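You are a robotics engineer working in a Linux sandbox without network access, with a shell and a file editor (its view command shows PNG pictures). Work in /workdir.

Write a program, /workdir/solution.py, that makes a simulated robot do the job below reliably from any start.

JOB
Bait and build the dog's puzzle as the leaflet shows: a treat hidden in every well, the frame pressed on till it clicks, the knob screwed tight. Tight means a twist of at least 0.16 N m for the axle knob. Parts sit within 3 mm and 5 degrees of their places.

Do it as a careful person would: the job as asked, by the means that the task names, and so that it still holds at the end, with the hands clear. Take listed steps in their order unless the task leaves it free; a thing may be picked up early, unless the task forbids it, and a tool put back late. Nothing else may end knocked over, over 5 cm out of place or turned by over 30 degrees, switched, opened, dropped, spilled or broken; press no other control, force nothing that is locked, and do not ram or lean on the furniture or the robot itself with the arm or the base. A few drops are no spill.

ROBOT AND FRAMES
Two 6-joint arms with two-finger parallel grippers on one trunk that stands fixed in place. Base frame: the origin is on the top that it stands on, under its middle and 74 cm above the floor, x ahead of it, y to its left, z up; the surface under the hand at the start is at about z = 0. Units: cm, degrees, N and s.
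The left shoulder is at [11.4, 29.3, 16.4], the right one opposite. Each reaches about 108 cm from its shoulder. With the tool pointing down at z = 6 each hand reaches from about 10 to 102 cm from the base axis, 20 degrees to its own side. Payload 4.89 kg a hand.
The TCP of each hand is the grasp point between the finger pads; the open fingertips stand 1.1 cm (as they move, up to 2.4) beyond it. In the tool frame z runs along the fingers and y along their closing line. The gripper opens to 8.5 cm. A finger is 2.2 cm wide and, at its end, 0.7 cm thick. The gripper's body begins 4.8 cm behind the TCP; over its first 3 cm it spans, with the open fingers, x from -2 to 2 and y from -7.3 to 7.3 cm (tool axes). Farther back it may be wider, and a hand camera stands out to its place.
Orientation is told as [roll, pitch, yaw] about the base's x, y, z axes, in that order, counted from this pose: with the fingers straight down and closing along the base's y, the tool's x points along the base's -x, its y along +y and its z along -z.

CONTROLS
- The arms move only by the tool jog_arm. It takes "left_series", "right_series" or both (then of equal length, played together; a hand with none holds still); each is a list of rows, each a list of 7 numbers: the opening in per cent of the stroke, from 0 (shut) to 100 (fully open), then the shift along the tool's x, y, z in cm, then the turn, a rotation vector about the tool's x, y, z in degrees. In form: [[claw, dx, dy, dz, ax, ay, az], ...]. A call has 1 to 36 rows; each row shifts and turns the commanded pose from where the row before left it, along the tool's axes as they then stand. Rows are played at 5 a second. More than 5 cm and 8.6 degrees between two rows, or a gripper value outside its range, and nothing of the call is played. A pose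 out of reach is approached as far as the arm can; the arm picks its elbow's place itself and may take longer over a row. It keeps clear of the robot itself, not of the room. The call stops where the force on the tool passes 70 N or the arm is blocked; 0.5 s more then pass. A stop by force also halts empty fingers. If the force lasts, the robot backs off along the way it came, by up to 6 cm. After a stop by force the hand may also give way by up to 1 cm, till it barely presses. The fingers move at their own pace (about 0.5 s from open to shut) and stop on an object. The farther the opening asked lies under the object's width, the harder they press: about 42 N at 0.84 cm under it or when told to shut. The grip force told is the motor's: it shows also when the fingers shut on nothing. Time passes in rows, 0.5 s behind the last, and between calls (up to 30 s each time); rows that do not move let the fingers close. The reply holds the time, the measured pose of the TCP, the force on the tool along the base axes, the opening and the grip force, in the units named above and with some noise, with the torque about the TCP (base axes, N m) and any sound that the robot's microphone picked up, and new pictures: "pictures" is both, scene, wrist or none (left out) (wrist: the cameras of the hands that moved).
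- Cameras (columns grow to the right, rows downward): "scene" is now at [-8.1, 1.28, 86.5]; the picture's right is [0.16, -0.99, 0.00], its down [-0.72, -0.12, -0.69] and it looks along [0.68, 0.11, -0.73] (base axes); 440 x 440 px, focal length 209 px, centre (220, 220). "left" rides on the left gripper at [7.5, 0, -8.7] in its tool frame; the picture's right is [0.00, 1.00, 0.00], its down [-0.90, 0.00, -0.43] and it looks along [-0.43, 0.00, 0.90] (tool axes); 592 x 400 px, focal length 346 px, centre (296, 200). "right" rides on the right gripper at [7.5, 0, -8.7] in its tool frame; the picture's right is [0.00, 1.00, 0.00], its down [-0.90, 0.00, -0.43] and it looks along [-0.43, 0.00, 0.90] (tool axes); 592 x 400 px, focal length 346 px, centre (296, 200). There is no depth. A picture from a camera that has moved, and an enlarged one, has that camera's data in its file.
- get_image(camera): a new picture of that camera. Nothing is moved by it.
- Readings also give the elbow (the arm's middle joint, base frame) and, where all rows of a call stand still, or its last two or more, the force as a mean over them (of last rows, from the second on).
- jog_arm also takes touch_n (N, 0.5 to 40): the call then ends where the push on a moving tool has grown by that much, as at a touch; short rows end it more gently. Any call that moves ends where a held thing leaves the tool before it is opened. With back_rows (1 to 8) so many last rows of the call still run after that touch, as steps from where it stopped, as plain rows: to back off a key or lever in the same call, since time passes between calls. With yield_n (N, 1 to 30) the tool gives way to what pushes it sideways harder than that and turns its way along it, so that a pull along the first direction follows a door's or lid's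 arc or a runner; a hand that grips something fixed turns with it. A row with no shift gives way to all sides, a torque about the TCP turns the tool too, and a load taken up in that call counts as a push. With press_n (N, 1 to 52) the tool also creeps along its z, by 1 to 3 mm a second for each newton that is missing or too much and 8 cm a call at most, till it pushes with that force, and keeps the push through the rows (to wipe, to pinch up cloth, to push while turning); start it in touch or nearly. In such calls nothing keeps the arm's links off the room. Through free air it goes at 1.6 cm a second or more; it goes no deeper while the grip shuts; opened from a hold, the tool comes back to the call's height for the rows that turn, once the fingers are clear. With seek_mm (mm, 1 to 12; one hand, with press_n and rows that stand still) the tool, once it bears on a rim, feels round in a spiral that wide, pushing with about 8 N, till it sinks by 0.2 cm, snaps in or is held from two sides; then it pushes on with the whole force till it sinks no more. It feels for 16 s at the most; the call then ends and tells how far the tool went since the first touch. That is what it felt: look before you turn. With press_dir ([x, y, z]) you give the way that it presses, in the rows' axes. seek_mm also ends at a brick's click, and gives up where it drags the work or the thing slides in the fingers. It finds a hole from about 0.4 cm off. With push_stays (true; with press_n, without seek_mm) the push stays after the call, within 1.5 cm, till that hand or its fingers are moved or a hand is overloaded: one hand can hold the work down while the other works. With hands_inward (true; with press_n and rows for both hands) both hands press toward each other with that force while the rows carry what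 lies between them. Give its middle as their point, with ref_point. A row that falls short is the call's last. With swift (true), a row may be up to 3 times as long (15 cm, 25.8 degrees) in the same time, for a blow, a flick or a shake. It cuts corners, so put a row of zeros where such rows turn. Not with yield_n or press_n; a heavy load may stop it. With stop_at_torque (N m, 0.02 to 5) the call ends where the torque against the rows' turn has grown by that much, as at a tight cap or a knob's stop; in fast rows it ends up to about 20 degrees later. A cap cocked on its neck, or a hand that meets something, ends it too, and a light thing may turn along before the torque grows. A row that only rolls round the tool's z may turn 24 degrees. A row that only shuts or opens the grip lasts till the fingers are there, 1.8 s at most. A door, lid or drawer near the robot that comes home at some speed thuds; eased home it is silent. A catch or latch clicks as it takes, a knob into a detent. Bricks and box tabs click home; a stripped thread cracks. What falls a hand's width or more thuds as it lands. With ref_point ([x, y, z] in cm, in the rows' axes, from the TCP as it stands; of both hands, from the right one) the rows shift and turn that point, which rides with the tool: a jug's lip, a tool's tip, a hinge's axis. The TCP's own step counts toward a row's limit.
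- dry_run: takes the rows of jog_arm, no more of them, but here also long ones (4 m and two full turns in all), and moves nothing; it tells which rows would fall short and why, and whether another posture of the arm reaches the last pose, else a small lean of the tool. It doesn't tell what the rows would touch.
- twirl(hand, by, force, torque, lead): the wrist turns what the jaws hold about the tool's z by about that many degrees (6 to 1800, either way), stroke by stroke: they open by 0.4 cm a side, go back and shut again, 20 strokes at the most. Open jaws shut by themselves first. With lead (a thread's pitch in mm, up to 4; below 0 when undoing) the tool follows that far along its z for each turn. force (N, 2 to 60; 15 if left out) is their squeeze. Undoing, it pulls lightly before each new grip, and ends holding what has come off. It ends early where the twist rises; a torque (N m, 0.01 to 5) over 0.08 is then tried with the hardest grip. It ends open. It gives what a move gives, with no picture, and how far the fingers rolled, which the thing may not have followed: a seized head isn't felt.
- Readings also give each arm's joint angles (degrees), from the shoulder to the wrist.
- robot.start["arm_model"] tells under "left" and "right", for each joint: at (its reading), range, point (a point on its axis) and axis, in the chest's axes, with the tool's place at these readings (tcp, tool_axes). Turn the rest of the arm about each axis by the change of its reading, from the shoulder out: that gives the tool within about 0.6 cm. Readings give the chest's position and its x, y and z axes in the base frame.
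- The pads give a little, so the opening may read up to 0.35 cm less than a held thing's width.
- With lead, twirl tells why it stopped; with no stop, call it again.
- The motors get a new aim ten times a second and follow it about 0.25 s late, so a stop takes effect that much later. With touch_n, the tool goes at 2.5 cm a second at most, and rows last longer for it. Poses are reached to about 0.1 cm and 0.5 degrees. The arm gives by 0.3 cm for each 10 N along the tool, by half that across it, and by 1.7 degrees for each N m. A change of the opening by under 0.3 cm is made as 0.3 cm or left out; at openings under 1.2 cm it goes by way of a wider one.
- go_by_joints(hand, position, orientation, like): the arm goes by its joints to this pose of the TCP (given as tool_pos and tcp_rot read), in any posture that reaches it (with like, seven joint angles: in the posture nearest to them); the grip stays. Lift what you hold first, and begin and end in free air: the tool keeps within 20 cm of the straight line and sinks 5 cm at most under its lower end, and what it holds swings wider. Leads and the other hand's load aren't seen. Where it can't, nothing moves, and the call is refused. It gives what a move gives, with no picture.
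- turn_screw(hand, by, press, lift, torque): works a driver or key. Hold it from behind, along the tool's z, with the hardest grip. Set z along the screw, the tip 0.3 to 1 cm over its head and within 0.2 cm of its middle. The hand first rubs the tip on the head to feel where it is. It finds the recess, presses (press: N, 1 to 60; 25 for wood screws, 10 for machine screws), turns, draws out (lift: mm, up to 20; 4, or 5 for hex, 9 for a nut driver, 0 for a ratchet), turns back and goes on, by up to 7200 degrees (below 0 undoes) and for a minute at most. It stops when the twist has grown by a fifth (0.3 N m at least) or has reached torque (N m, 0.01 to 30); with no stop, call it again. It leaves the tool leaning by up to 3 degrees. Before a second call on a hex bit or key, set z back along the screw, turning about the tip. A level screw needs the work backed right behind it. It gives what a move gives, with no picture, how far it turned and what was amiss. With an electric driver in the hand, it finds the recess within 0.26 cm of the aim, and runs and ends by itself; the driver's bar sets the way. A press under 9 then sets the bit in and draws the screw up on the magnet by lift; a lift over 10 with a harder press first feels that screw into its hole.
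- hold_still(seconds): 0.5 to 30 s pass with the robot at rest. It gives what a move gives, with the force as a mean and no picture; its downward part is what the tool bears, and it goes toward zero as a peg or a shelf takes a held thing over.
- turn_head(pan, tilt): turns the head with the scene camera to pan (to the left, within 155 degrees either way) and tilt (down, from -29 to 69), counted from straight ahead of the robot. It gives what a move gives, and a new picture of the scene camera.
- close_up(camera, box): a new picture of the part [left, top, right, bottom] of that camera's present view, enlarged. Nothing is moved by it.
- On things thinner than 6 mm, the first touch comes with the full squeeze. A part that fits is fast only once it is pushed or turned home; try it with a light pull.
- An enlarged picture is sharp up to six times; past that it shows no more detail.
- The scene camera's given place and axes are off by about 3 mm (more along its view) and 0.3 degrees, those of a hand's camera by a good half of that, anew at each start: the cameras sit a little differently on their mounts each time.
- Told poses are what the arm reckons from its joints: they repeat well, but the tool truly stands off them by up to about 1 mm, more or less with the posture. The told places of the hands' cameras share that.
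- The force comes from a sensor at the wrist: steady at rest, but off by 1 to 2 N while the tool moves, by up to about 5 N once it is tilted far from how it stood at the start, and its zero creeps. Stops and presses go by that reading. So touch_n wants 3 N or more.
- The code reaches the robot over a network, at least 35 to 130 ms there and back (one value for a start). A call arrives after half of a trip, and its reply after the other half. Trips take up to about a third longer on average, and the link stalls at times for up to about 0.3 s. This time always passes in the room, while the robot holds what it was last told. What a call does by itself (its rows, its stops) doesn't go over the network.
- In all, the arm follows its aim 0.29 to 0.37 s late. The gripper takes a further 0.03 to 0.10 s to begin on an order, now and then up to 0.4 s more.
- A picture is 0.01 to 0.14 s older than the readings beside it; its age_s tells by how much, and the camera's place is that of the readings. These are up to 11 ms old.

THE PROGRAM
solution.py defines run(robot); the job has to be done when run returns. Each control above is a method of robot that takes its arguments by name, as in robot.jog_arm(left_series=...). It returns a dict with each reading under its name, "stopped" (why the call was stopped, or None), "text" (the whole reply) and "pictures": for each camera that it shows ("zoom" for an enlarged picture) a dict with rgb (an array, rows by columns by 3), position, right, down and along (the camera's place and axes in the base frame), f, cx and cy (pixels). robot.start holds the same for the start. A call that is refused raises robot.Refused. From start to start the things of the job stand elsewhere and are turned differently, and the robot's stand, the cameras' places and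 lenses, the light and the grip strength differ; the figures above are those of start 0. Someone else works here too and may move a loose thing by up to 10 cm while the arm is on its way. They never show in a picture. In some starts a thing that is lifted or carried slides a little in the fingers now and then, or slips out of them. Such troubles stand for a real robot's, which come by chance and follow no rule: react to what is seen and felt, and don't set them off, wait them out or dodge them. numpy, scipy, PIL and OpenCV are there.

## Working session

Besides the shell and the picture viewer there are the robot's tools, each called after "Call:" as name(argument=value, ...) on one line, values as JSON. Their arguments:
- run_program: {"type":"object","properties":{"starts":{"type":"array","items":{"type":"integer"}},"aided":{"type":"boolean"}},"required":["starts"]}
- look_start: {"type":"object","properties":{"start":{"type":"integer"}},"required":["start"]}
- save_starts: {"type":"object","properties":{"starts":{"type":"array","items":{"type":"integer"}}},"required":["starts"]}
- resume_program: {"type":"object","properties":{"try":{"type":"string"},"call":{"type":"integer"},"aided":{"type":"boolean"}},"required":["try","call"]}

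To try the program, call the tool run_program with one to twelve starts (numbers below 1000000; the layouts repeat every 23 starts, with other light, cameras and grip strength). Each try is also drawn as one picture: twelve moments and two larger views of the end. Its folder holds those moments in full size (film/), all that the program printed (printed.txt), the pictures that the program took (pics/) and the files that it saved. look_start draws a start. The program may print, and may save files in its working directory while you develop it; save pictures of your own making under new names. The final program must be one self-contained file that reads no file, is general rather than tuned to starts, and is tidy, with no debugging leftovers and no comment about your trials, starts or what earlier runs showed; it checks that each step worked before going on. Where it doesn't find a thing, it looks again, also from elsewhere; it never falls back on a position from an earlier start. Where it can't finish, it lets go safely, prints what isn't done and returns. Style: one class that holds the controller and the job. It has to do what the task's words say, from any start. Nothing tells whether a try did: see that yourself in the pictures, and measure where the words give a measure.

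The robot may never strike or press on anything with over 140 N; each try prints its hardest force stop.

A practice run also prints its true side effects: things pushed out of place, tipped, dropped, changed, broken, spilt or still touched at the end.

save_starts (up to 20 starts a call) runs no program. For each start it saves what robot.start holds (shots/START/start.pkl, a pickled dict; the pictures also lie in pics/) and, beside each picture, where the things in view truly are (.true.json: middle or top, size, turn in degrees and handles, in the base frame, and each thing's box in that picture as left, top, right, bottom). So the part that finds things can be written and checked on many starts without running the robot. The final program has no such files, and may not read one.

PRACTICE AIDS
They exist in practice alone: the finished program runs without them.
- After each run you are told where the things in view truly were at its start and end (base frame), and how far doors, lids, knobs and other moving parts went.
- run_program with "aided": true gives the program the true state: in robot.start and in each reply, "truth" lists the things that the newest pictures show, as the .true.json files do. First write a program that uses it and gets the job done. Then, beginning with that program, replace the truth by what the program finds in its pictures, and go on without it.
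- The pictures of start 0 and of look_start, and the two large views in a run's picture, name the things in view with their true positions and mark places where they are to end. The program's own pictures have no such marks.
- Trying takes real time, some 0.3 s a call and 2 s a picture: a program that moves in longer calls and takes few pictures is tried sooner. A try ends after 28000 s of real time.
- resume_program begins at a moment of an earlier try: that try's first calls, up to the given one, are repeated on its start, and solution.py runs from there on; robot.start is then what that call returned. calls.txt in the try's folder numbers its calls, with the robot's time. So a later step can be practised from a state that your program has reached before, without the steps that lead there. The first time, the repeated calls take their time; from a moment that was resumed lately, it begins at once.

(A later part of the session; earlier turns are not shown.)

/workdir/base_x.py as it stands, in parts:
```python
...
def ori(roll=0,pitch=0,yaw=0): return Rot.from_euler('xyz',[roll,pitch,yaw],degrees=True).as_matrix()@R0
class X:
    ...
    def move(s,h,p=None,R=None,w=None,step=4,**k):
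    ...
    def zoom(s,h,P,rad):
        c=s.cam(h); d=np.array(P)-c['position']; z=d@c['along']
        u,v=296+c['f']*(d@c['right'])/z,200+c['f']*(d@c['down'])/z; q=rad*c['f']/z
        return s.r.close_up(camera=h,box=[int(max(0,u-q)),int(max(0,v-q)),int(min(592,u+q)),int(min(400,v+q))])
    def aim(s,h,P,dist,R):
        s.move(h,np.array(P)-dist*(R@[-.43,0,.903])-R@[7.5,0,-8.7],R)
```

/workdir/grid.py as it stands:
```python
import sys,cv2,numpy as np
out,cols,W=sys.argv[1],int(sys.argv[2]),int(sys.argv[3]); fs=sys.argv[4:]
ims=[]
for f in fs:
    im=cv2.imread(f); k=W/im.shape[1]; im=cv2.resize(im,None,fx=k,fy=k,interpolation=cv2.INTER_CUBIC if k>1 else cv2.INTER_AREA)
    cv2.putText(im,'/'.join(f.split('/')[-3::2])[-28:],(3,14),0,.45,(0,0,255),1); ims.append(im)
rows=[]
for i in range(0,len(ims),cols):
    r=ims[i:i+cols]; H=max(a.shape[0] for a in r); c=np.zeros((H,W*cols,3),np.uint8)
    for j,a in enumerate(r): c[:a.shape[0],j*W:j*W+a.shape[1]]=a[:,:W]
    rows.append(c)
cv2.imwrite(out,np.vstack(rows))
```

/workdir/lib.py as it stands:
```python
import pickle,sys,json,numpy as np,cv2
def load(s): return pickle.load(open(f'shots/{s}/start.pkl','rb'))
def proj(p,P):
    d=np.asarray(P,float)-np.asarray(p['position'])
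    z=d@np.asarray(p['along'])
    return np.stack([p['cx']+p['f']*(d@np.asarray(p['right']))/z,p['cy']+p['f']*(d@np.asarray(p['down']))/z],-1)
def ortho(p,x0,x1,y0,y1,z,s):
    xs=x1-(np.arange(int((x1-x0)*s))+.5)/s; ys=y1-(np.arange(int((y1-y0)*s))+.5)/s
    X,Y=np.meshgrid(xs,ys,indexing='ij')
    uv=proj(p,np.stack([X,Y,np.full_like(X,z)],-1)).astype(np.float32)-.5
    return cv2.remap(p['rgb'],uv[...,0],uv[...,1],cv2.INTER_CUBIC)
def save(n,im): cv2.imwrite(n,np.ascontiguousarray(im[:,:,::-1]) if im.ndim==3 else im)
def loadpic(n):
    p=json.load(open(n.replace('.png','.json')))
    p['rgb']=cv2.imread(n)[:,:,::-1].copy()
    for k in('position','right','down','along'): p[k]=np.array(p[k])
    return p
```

View /workdir/pics/z.png

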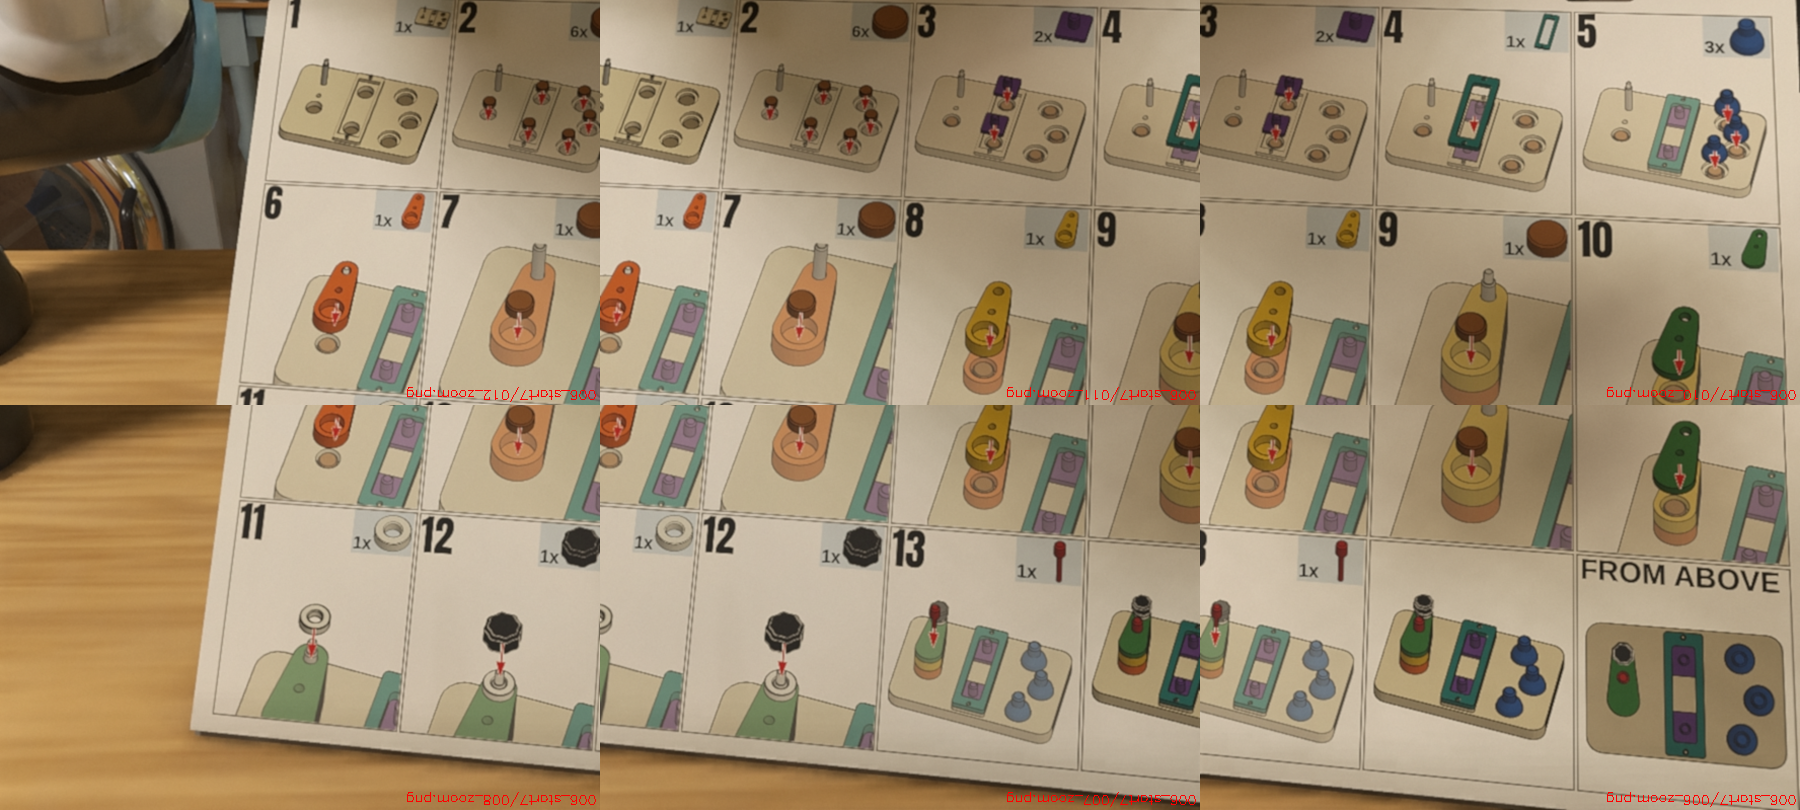

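View /workdir/pics/z2.png

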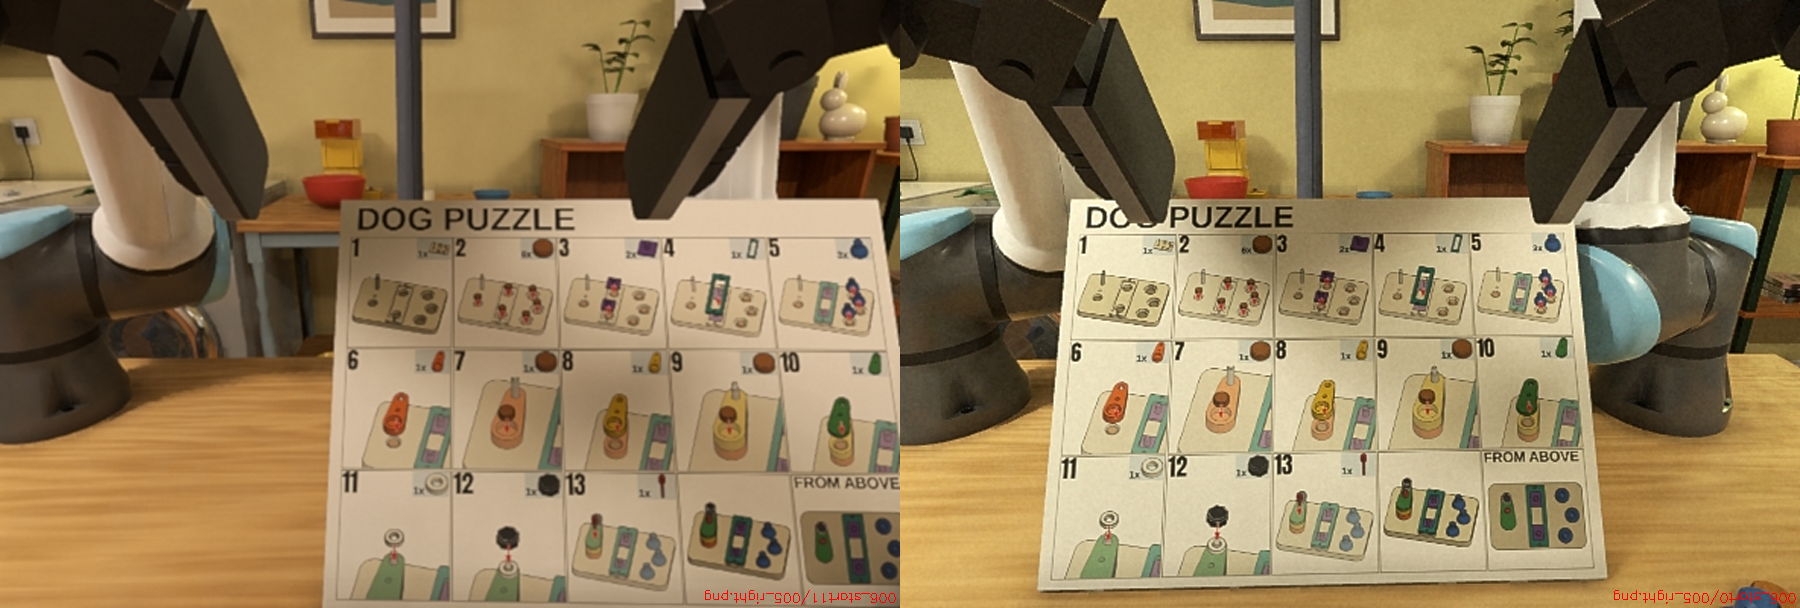

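```bash
cd /workdir
cat base_x.py > solution.py; cat >> solution.py <<'E'
import json,io,contextlib
def run(robot):
  with contextlib.redirect_stdout(open('log.txt','w')):
    x=X(robot)
    h='right'
    x.move('left',[50,60,32],ori())
    T={}
    def z(h,P,r):
        q=x.zoom(h,P,r)
        for t in q['truth']: T[(t['name'],tuple(t['centre']))]=t
    down=ori(0,25.5,0)
    x.aim(h,[50,13,3],32,down); z(h,[50,13,3],17)
    for P,r in (([45,4,3],4),([52,4,3],4),([57,13,3],4.5),([43,13,3],4.5),([56,21,3],4),([50,24,3],4),([43.8,-9.5,2],6),([43.8,-17.5,3],6),([55.5,-18,2],2.2),([55.7,-25.7,2],3),([64.5,-17,2],10),([64.5,-10,2],4)):
        x.aim(h,P,24,down); z(h,P,r)
    x.move(h,[55,-30,25],ori(0,0,90))
    for P,r,d in (([55.7,-25.7,2],3,26),([55.5,-18,1.5],2.5,28),([55.5,-10.5,5],5.5,28),([44,4,7],4.5,26),([44,4,9.5],2,22),([58,13,3.5],3,30),([64.5,-24,1.5],4,26)):
        x.aim(h,P,d,ori(0,-40,90)); z(h,P,r)
    x.move(h,[55,-30,30],ori(0,0,0))
    h='left'
    for P,r in (([49.5,37,2],4),([38.4,34.7,3],3.5),([57.8,33,2],2.2)):
        x.aim(h,P,24,down); z(h,P,r)
    x.move(h,[50,50,30],ori(0,0,-90))
    for P,r,d in (([49.5,37,2],4,28),([41.1,54,3],3.5,26),([64.1,51.3,1.5],2.5,26),([50,24,3],3.5,30)):
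        x.aim(h,P,d,ori(0,-40,-90)); z(h,P,r)
    for t in T.values(): print(t)
E
```

```text
(no output)
```

Call:
run_program(starts=[11], aided=true)

```text
start 11: the program ran to its end; ended at 61 s after 58 calls; force stops 3, the hardest at 363 N; side effects: none; picture: runs/007_start11/film.png
truly, at the start (base frame, cm): swivel cup middle [43.6, -31.8, 1.7], turned -35.0 degrees; swivel cup middle [43.8, -17.5, 2.0], turned 90.0 degrees; swivel lid middle [43.8, -9.5, 1.5], turned 90.0 degrees; spacer ring middle [55.5, -18.0, 1.4], turned 90.0 degrees; lock pin middle [55.5, -10.5, 5.1], turned 90.0 degrees; puzzle slider middle [49.5, 37.0, 2.4], turned 90.0 degrees; puzzle slider middle [50.4, 44.6, 2.4], turned -45.0 degrees; hiding cone middle [38.4, 34.7, 3.3], turned 46.0 degrees; hiding cone middle [34.8, 44.0, 3.0], turned -14.0 degrees; hiding cone middle [41.1, 54.0, 3.3], turned 169.0 degrees; round dog treat middle [57.8, 33.0, 1.6], turned 90.0 degrees; round dog treat middle [57.5, 39.0, 1.6], turned 90.0 degrees; round dog treat middle [57.2, 45.0, 1.6], turned 90.0 degrees; round dog treat middle [48.8, 53.1, 1.6], turned 29.0 degrees; round dog treat middle [64.4, 45.3, 1.6], turned 90.0 degrees; round dog treat middle [64.1, 51.3, 1.6], turned 90.0 degrees
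truly, at the end (base frame, cm): swivel cup middle [43.6, -31.9, 1.7], turned -35.0 degrees; swivel cup middle [43.9, -17.5, 2.0], turned 90.0 degrees; swivel lid middle [44.0, -9.5, 1.5], turned 90.0 degrees; spacer ring middle [55.6, -18.1, 1.4], turned 90.0 degrees; lock pin middle [55.7, -10.6, 5.1], turned 90.0 degrees; puzzle slider middle [49.8, 37.0, 2.4], turned 90.0 degrees; puzzle slider middle [50.7, 44.6, 2.4], turned -45.0 degrees; hiding cone middle [38.7, 34.7, 3.3], turned 46.0 degrees; hiding cone middle [35.1, 44.0, 2.9], turned -13.0 degrees; hiding cone middle [41.5, 54.0, 3.3], turned 169.0 degrees; round dog treat middle [58.1, 32.9, 1.6], turned 90.0 degrees; round dog treat middle [57.8, 38.9, 1.6], turned 90.0 degrees; round dog treat middle [57.5, 44.9, 1.6], turned 90.0 degrees; round dog treat middle [49.2, 53.1, 1.6], turned 29.0 degrees; round dog treat middle [64.7, 45.2, 1.6], turned 90.0 degrees; round dog treat middle [64.4, 51.2, 1.6], turned 90.0 degrees
```

```bash
cd /workdir; grep -v "None$" runs/007_start11/log.txt | grep -v -e treat -e cone -e "slider'" -e swivel -e ring -e pin| cut -c1-330; grep -n "" runs/007_start11/log.txt | sed -n 14,34p | cut -c1-110; ls runs/007_start11/pics/*zoom.png | wc -l; F=($(ls runs/007_start11/pics/*zoom.png)); python3 grid.py pics/z.png 4 450 ${F[@]:0:12};  python3 grid.py pics/z2.png 5 360 ${F[@]:12:15}
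```

```text
right [59.04 21.   15.92] -> [57.51, 20.07, 16.39] [0.0, 25.0, -0.1] [-1.6, 2.3, -0.3] 8.53 0.0 stopped in row 4 (right hand): the arm was blocked (upper arm on something outside); the commanded pose is now the measured one
right [ 55.7  -38.02  10.96] -> [55.67, -37.92, 12.0] [0.1, -34.5, 88.9] [-2.0, -2.2, 1.2] 8.53 0.1 stopped in row 5 (right hand): the force on the tool passed its limit at 363 N (the readings are from after the stop); the commanded pose is now the measured one
right [ 55.5  -32.14  11.29] -> [55.54, -33.1, 12.01] [0.1, -38.7, 90.5] [-1.7, 0.0, 2.3] 8.53 0.1 stopped in row 2 (right hand): the force on the tool passed its limit at 70 N (the readings are from after the stop); the commanded pose is now the measured one
right [ 64.5  -36.32  10.46] -> [63.65, -31.87, 10.86] [0.0, -39.3, 89.7] [-2.6, 4.7, 2.9] 8.53 0.1 stopped in row 9 (right hand): the force on the tool passed its limit at 87 N (the readings are from after the stop); the commanded pose is now the measured one
14:right [ 67.54 -10.    14.92] -> [67.5, -9.98, 14.94] [-0.2, 25.5, -0.2] [-1.7, 1.7, -0.4] 8.53 0.0 None
15:right [ 55. -30.  25.] -> [55.12, -30.1, 24.98] [-0.1, -0.5, 90.3] [0.0, 0.6, 0.0] 8.53 0.1 None
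16:right [ 55.7  -38.02  10.96] -> [55.67, -37.92, 12.0] [0.1, -34.5, 88.9] [-2.0, -2.2, 1.2] 8.53 0.1 stopped
17:right [ 55.5  -32.14  11.29] -> [55.54, -33.1, 12.01] [0.1, -38.7, 90.5] [-1.7, 0.0, 2.3] 8.53 0.1 stopped 
18:right [ 55.5  -24.64  14.79] -> [55.47, -24.68, 14.95] [0.1, -40.1, 90.0] [-2.9, -0.6, 1.8] 8.53 0.0 None
19:right [44.   -8.32 15.96] -> [43.91, -8.37, 15.97] [0.0, -39.8, 89.9] [-2.5, 0.0, 2.4] 8.53 0.0 None
20:right [44.   -4.68 16.79] -> [44.01, -4.67, 16.74] [0.1, -40.0, 90.0] [-2.8, -0.8, 1.9] 8.53 0.0 None
21:right [58.   -2.96 14.12] -> [58.06, -2.9, 14.08] [0.4, -40.2, 90.0] [-2.9, 0.5, 1.7] 8.53 0.0 None
22:right [ 64.5  -36.32  10.46] -> [63.65, -31.87, 10.86] [0.0, -39.3, 89.7] [-2.6, 4.7, 2.9] 8.53 0.1 stopped
23:right [ 55. -30.  30.] -> [55.0, -29.86, 30.08] [0.2, -0.3, 0.0] [0.2, 0.3, 0.0] 8.53 0.1 None
24:left [52.54 37.   14.92] -> [52.55, 36.93, 14.95] [0.0, 25.4, -0.1] [-0.2, -0.2, -0.7] 8.53 0.2 None
25:left [41.44 34.7  15.92] -> [41.44, 34.77, 15.88] [-0.2, 25.2, -0.1] [0.3, 0.0, -0.6] 8.53 0.1 None
26:left [60.84 33.   14.92] -> [60.86, 32.98, 14.78] [-0.1, 25.9, -0.1] [-0.5, -0.7, -0.9] 8.53 0.0 None
27:left [50. 50. 30.] -> [49.92, 49.92, 30.12] [0.1, 0.3, -89.8] [-0.1, -0.4, -0.3] 8.53 0.0 None
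28:left [49.5  51.14 11.79] -> [49.45, 51.15, 11.76] [0.1, -40.1, -90.2] [0.0, -0.4, -2.7] 8.53 0.1 None
29:left [41.1  66.32 11.96] -> [41.04, 66.34, 11.96] [-0.2, -40.1, -89.9] [-0.2, -0.2, -2.8] 8.53 0.0 None
30:left [64.1  63.62 10.46] -> [64.15, 63.6, 10.48] [-0.1, -39.9, -89.7] [-0.6, 0.1, -2.1] 8.53 0.0 None
31:left [50.   39.96 13.62] -> [49.94, 40.01, 13.56] [0.2, -39.7, -90.2] [-0.3, -0.2, -2.4] 8.53 0.0 None
32:{'name': 'swivel cup', 'centre': [43.6, -31.8, 1.7], 'size': [4.8, 10.8, 2.0], 'yaw': -35.0, 'tilt': 9, 'fo
33:{'name': 'swivel cup', 'centre': [43.8, -17.5, 2.0], 'size': [4.8, 10.8, 2.0], 'yaw': 90.0, 'tilt': 0, 'foo
34:{'name': 'swivel lid', 'centre': [43.8, -9.5, 1.5], 'size': [4.8, 10.8, 1.0], 'yaw': 90.0, 'tilt': 0, 'foot
27
```

View /workdir/runs/007_start11/film.png

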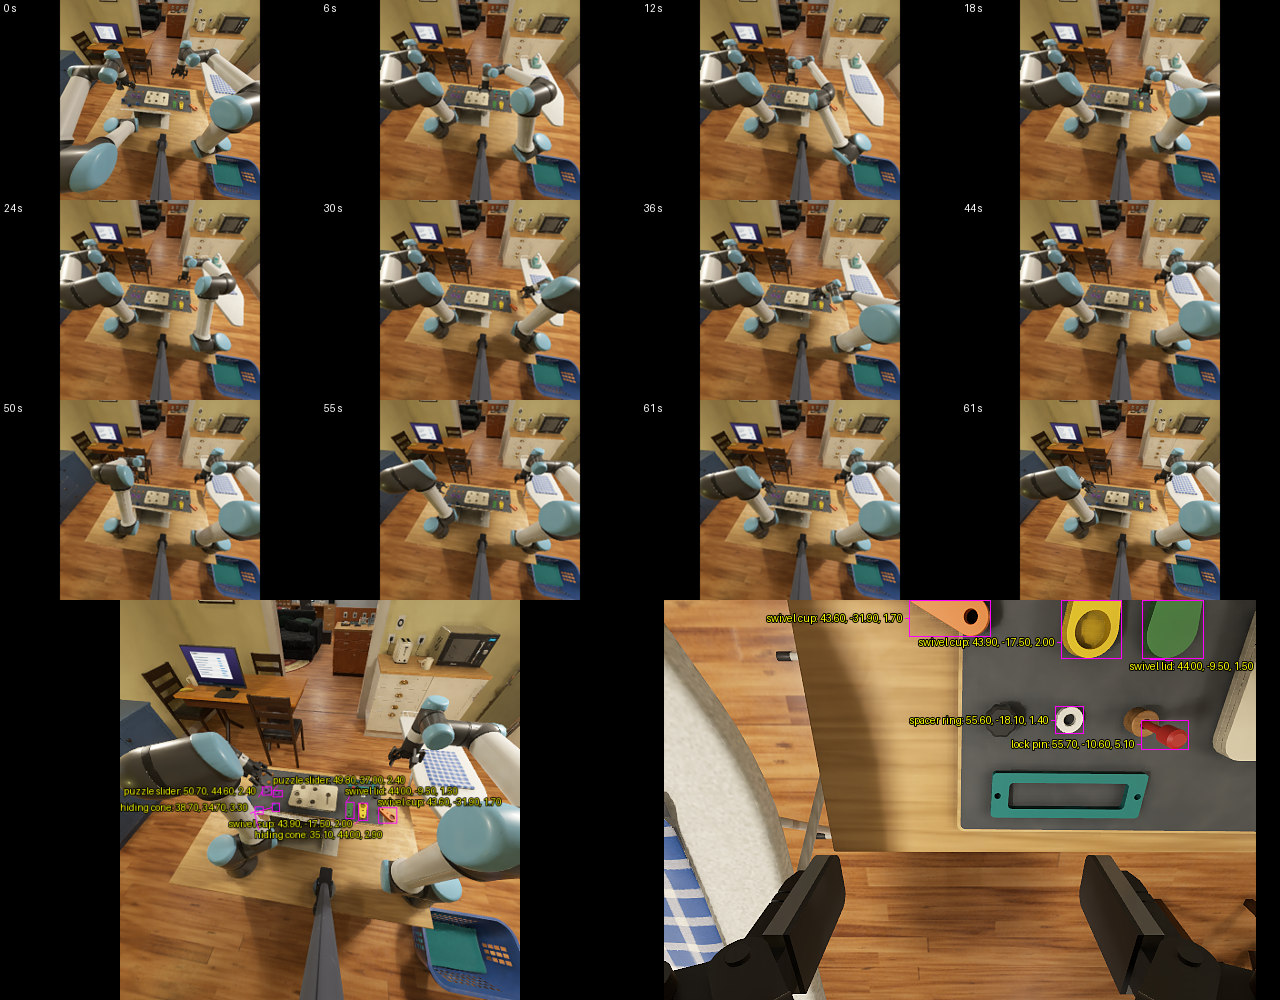

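View /workdir/pics/z.png

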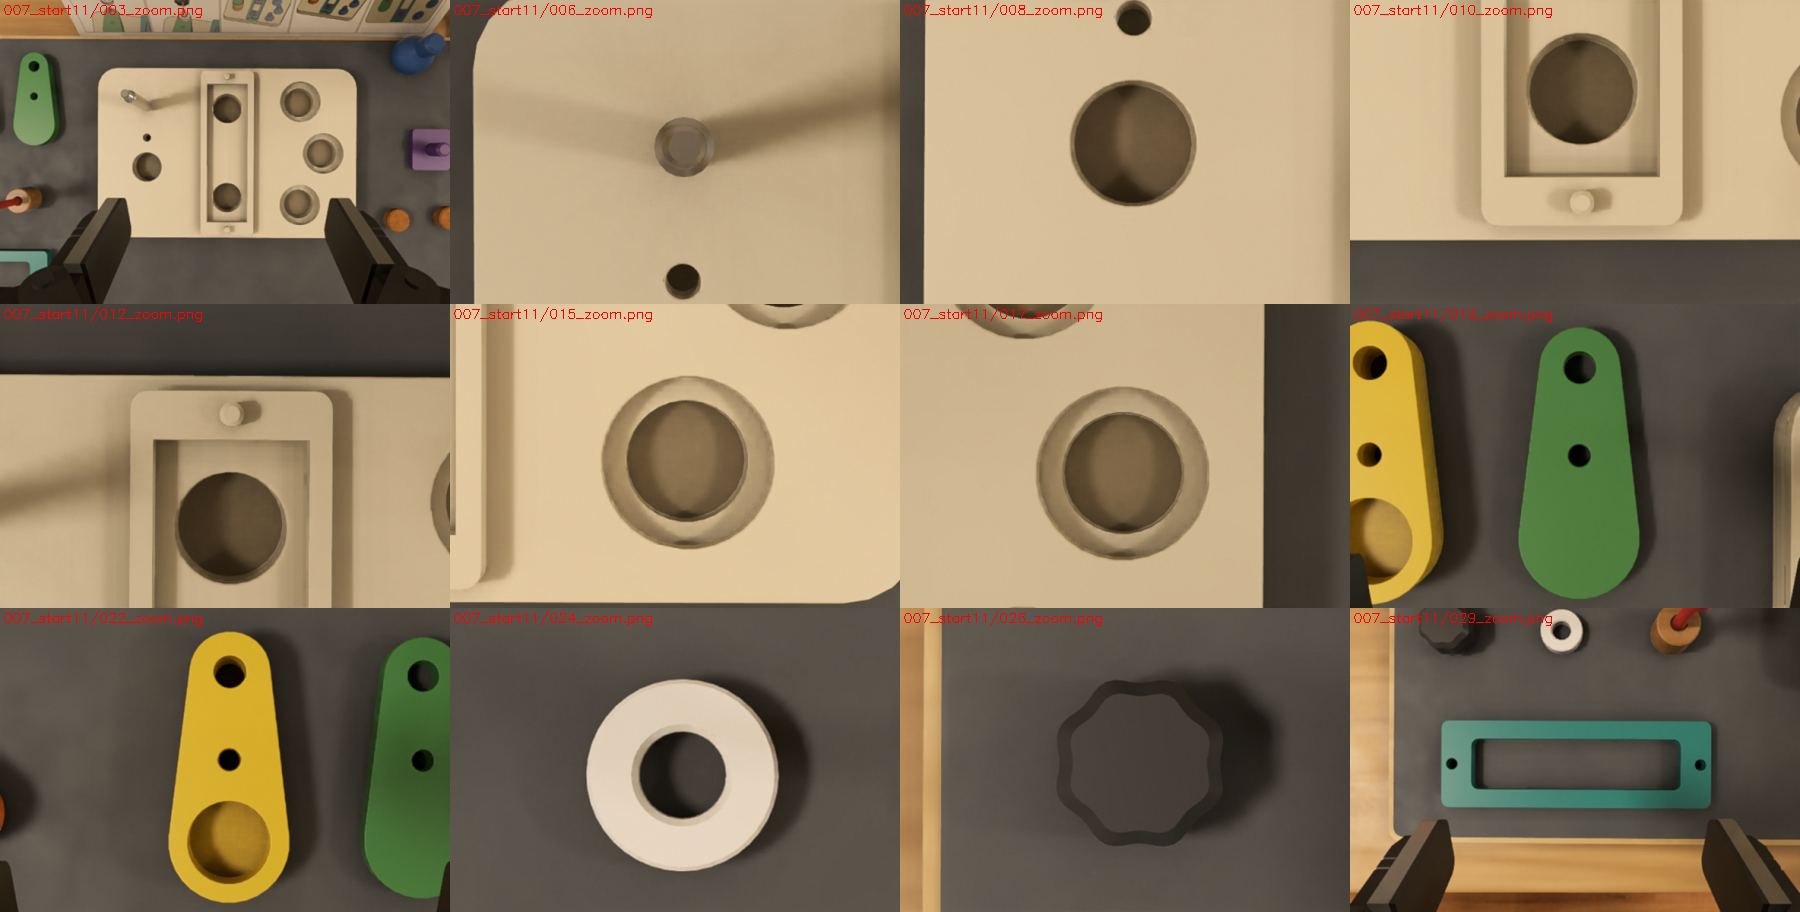

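View /workdir/pics/z2.png

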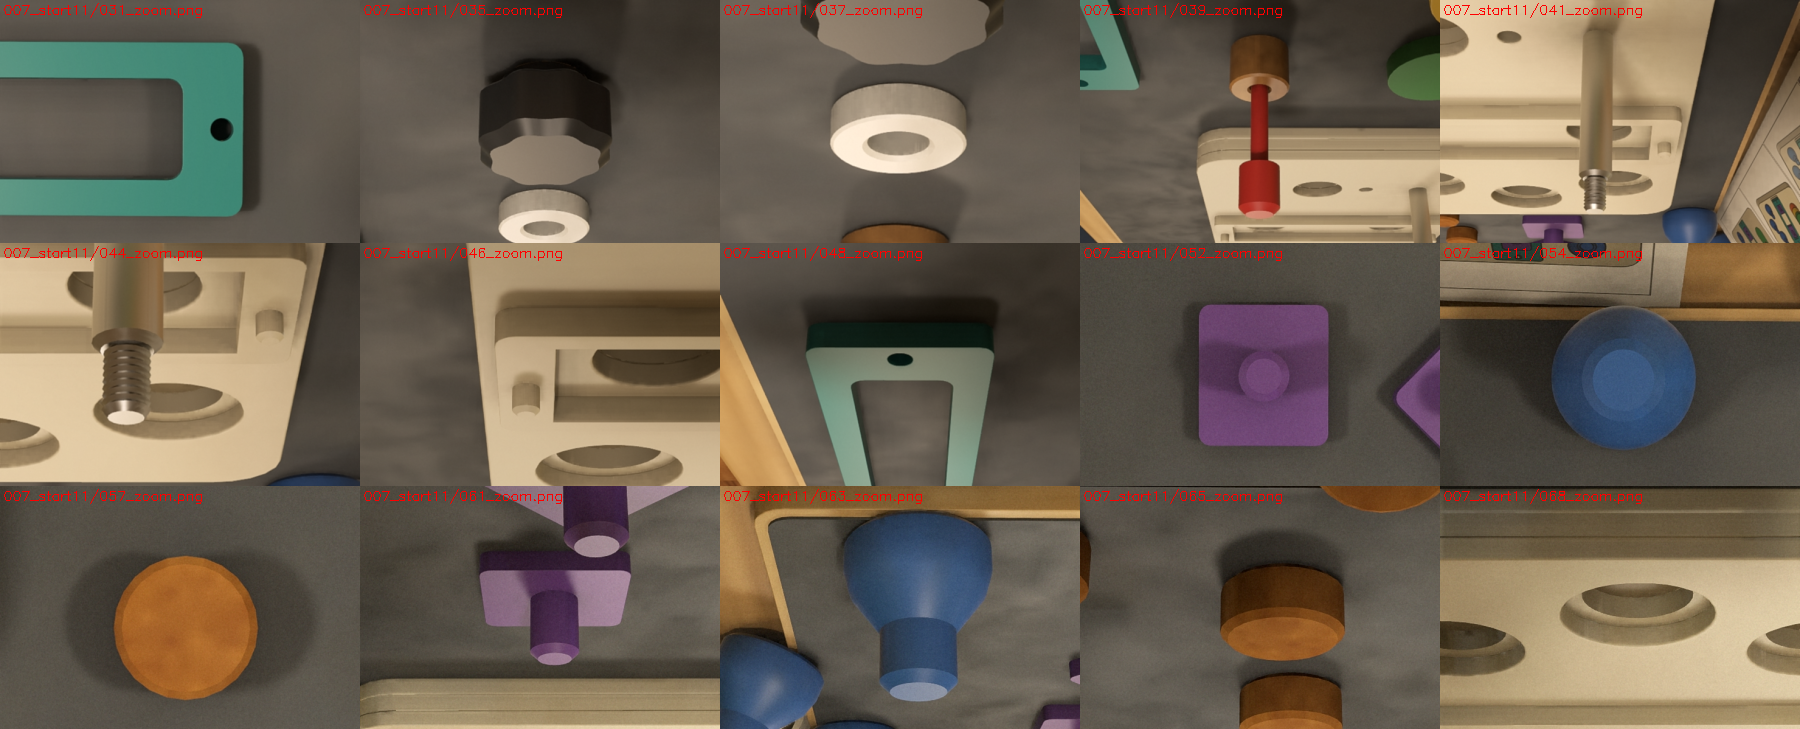

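```bash
cd /workdir; grep "^{" runs/007_start11/log.txt | grep -v -e treat -e cone -e "puzzle slider" -e swivel -e "spacer" -e "lock pin" | awk -F, '!s[$1]++'; python3 grid.py pics/z.png 2 880 shots/11/pics/000_scene.png shots/19/pics/000_scene.png; python3 -c "
from lib import *
for s in range(23):
    d=load(s); print(s,d['left_tool_pos'],d['left_tcp_rot'],d['right_tool_pos'],d['head pan, tilt'],d['pictures']['left']['f'],d['pictures']['right']['f'],d['pictures']['scene']['f'],d['chest position'][2])
"
```

```text
0 [47.56, 45.02, 29.43] [0.0, 0.0, 0.0] [56.0, -3.13, 31.23] [9.2, 46.5] 345.7 345.7 208.7 16.42
1 [38.23, 28.03, 27.17] [0.0, 0.1, -0.2] [54.68, -12.72, 28.31] [1.0, 63.4] 345.7 345.7 218.2 16.38
2 [64.51, 36.43, 33.55] [0.0, 0.0, 0.0] [53.55, -16.8, 31.6] [-4.1, 60.5] 345.7 345.7 202.6 16.41
3 [43.54, 35.4, 27.69] [0.0, 0.0, 0.0] [55.63, -7.24, 29.24] [7.3, 52.7] 345.7 345.7 188.6 16.38
4 [31.48, 35.52, 30.98] [0.0, 0.1, -0.1] [47.4, 3.07, 27.81] [12.5, 56.5] 345.7 345.7 204.8 16.41
5 [52.96, 51.84, 34.18] [0.0, 0.1, 0.0] [56.1, -0.76, 31.42] [6.9, 52.3] 345.7 345.7 225.0 16.38
6 [57.27, 35.31, 31.86] [0.0, 0.0, 0.0] [64.43, -23.27, 25.4] [-5.4, 51.3] 345.7 345.7 197.4 16.39
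7 [47.59, 29.73, 27.98] [0.0, 0.0, 0.0] [55.67, -6.96, 26.71] [9.9, 54.2] 345.7 345.7 177.4 16.41
8 [44.26, 34.48, 27.97] [-0.1, -0.2, 0.1] [55.14, -10.38, 30.03] [5.2, 55.8] 345.7 345.7 165.6 16.4
9 [44.47, 34.13, 26.94] [0.0, 0.0, 0.0] [56.06, -3.22, 26.02] [7.0, 56.9] 345.7 345.7 170.5 16.39
10 [35.03, 32.02, 27.7] [0.0, 0.0, 0.0] [56.0, -4.45, 28.85] [6.7, 47.3] 345.7 345.7 195.3 16.42
11 [33.32, 33.87, 33.93] [0.0, 0.0, 0.0] [55.55, -7.78, 32.99] [8.5, 55.6] 345.7 345.7 177.6 16.41
12 [46.96, 30.64, 31.48] [0.0, 0.0, 0.1] [55.93, -4.65, 27.28] [3.1, 59.4] 345.7 345.7 225.4 16.4
13 [35.59, 31.33, 29.12] [0.0, 0.0, 0.0] [47.29, -4.12, 29.72] [7.6, 50.8] 345.7 345.7 223.4 16.4
14 [35.74, 31.31, 34.84] [0.0, -0.1, 0.0] [55.51, -8.27, 31.34] [2.5, 54.6] 345.7 345.7 204.6 16.38
15 [51.26, 39.21, 35.17] [0.0, 0.0, 0.0] [55.28, -9.55, 28.04] [0.6, 64.9] 345.7 345.7 196.5 16.41
16 [29.49, 25.31, 30.83] [0.0, -0.1, 0.0] [47.28, -4.32, 30.0] [6.1, 57.9] 345.7 345.7 197.8 16.39
17 [48.57, 28.06, 32.61] [0.0, 0.0, 0.0] [67.05, -29.47, 28.28] [-5.5, 48.8] 345.7 345.7 212.5 16.39
18 [59.12, 29.82, 34.53] [0.0, -0.1, 0.0] [64.52, -24.69, 25.78] [-3.2, 60.6] 345.7 345.7 216.1 16.4
19 [58.63, 32.88, 29.1] [0.0, 0.0, 0.0] [53.57, -16.59, 35.86] [-5.9, 58.8] 345.7 345.7 180.5 16.41
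20 [26.1, 28.73, 29.04] [0.0, 0.1, -0.1] [47.22, 4.91, 27.02] [10.8, 50.1] 345.7 345.7 199.6 16.4
21 [63.23, 39.57, 27.49] [0.1, -0.1, 0.0] [55.16, -10.35, 32.33] [5.8, 54.1] 345.7 345.7 228.1 16.39
22 [46.67, 31.13, 33.02] [0.0, 0.0, 0.0] [47.43, -2.44, 29.53] [8.2, 48.1] 345.7 345.7 223.4 16.4
```

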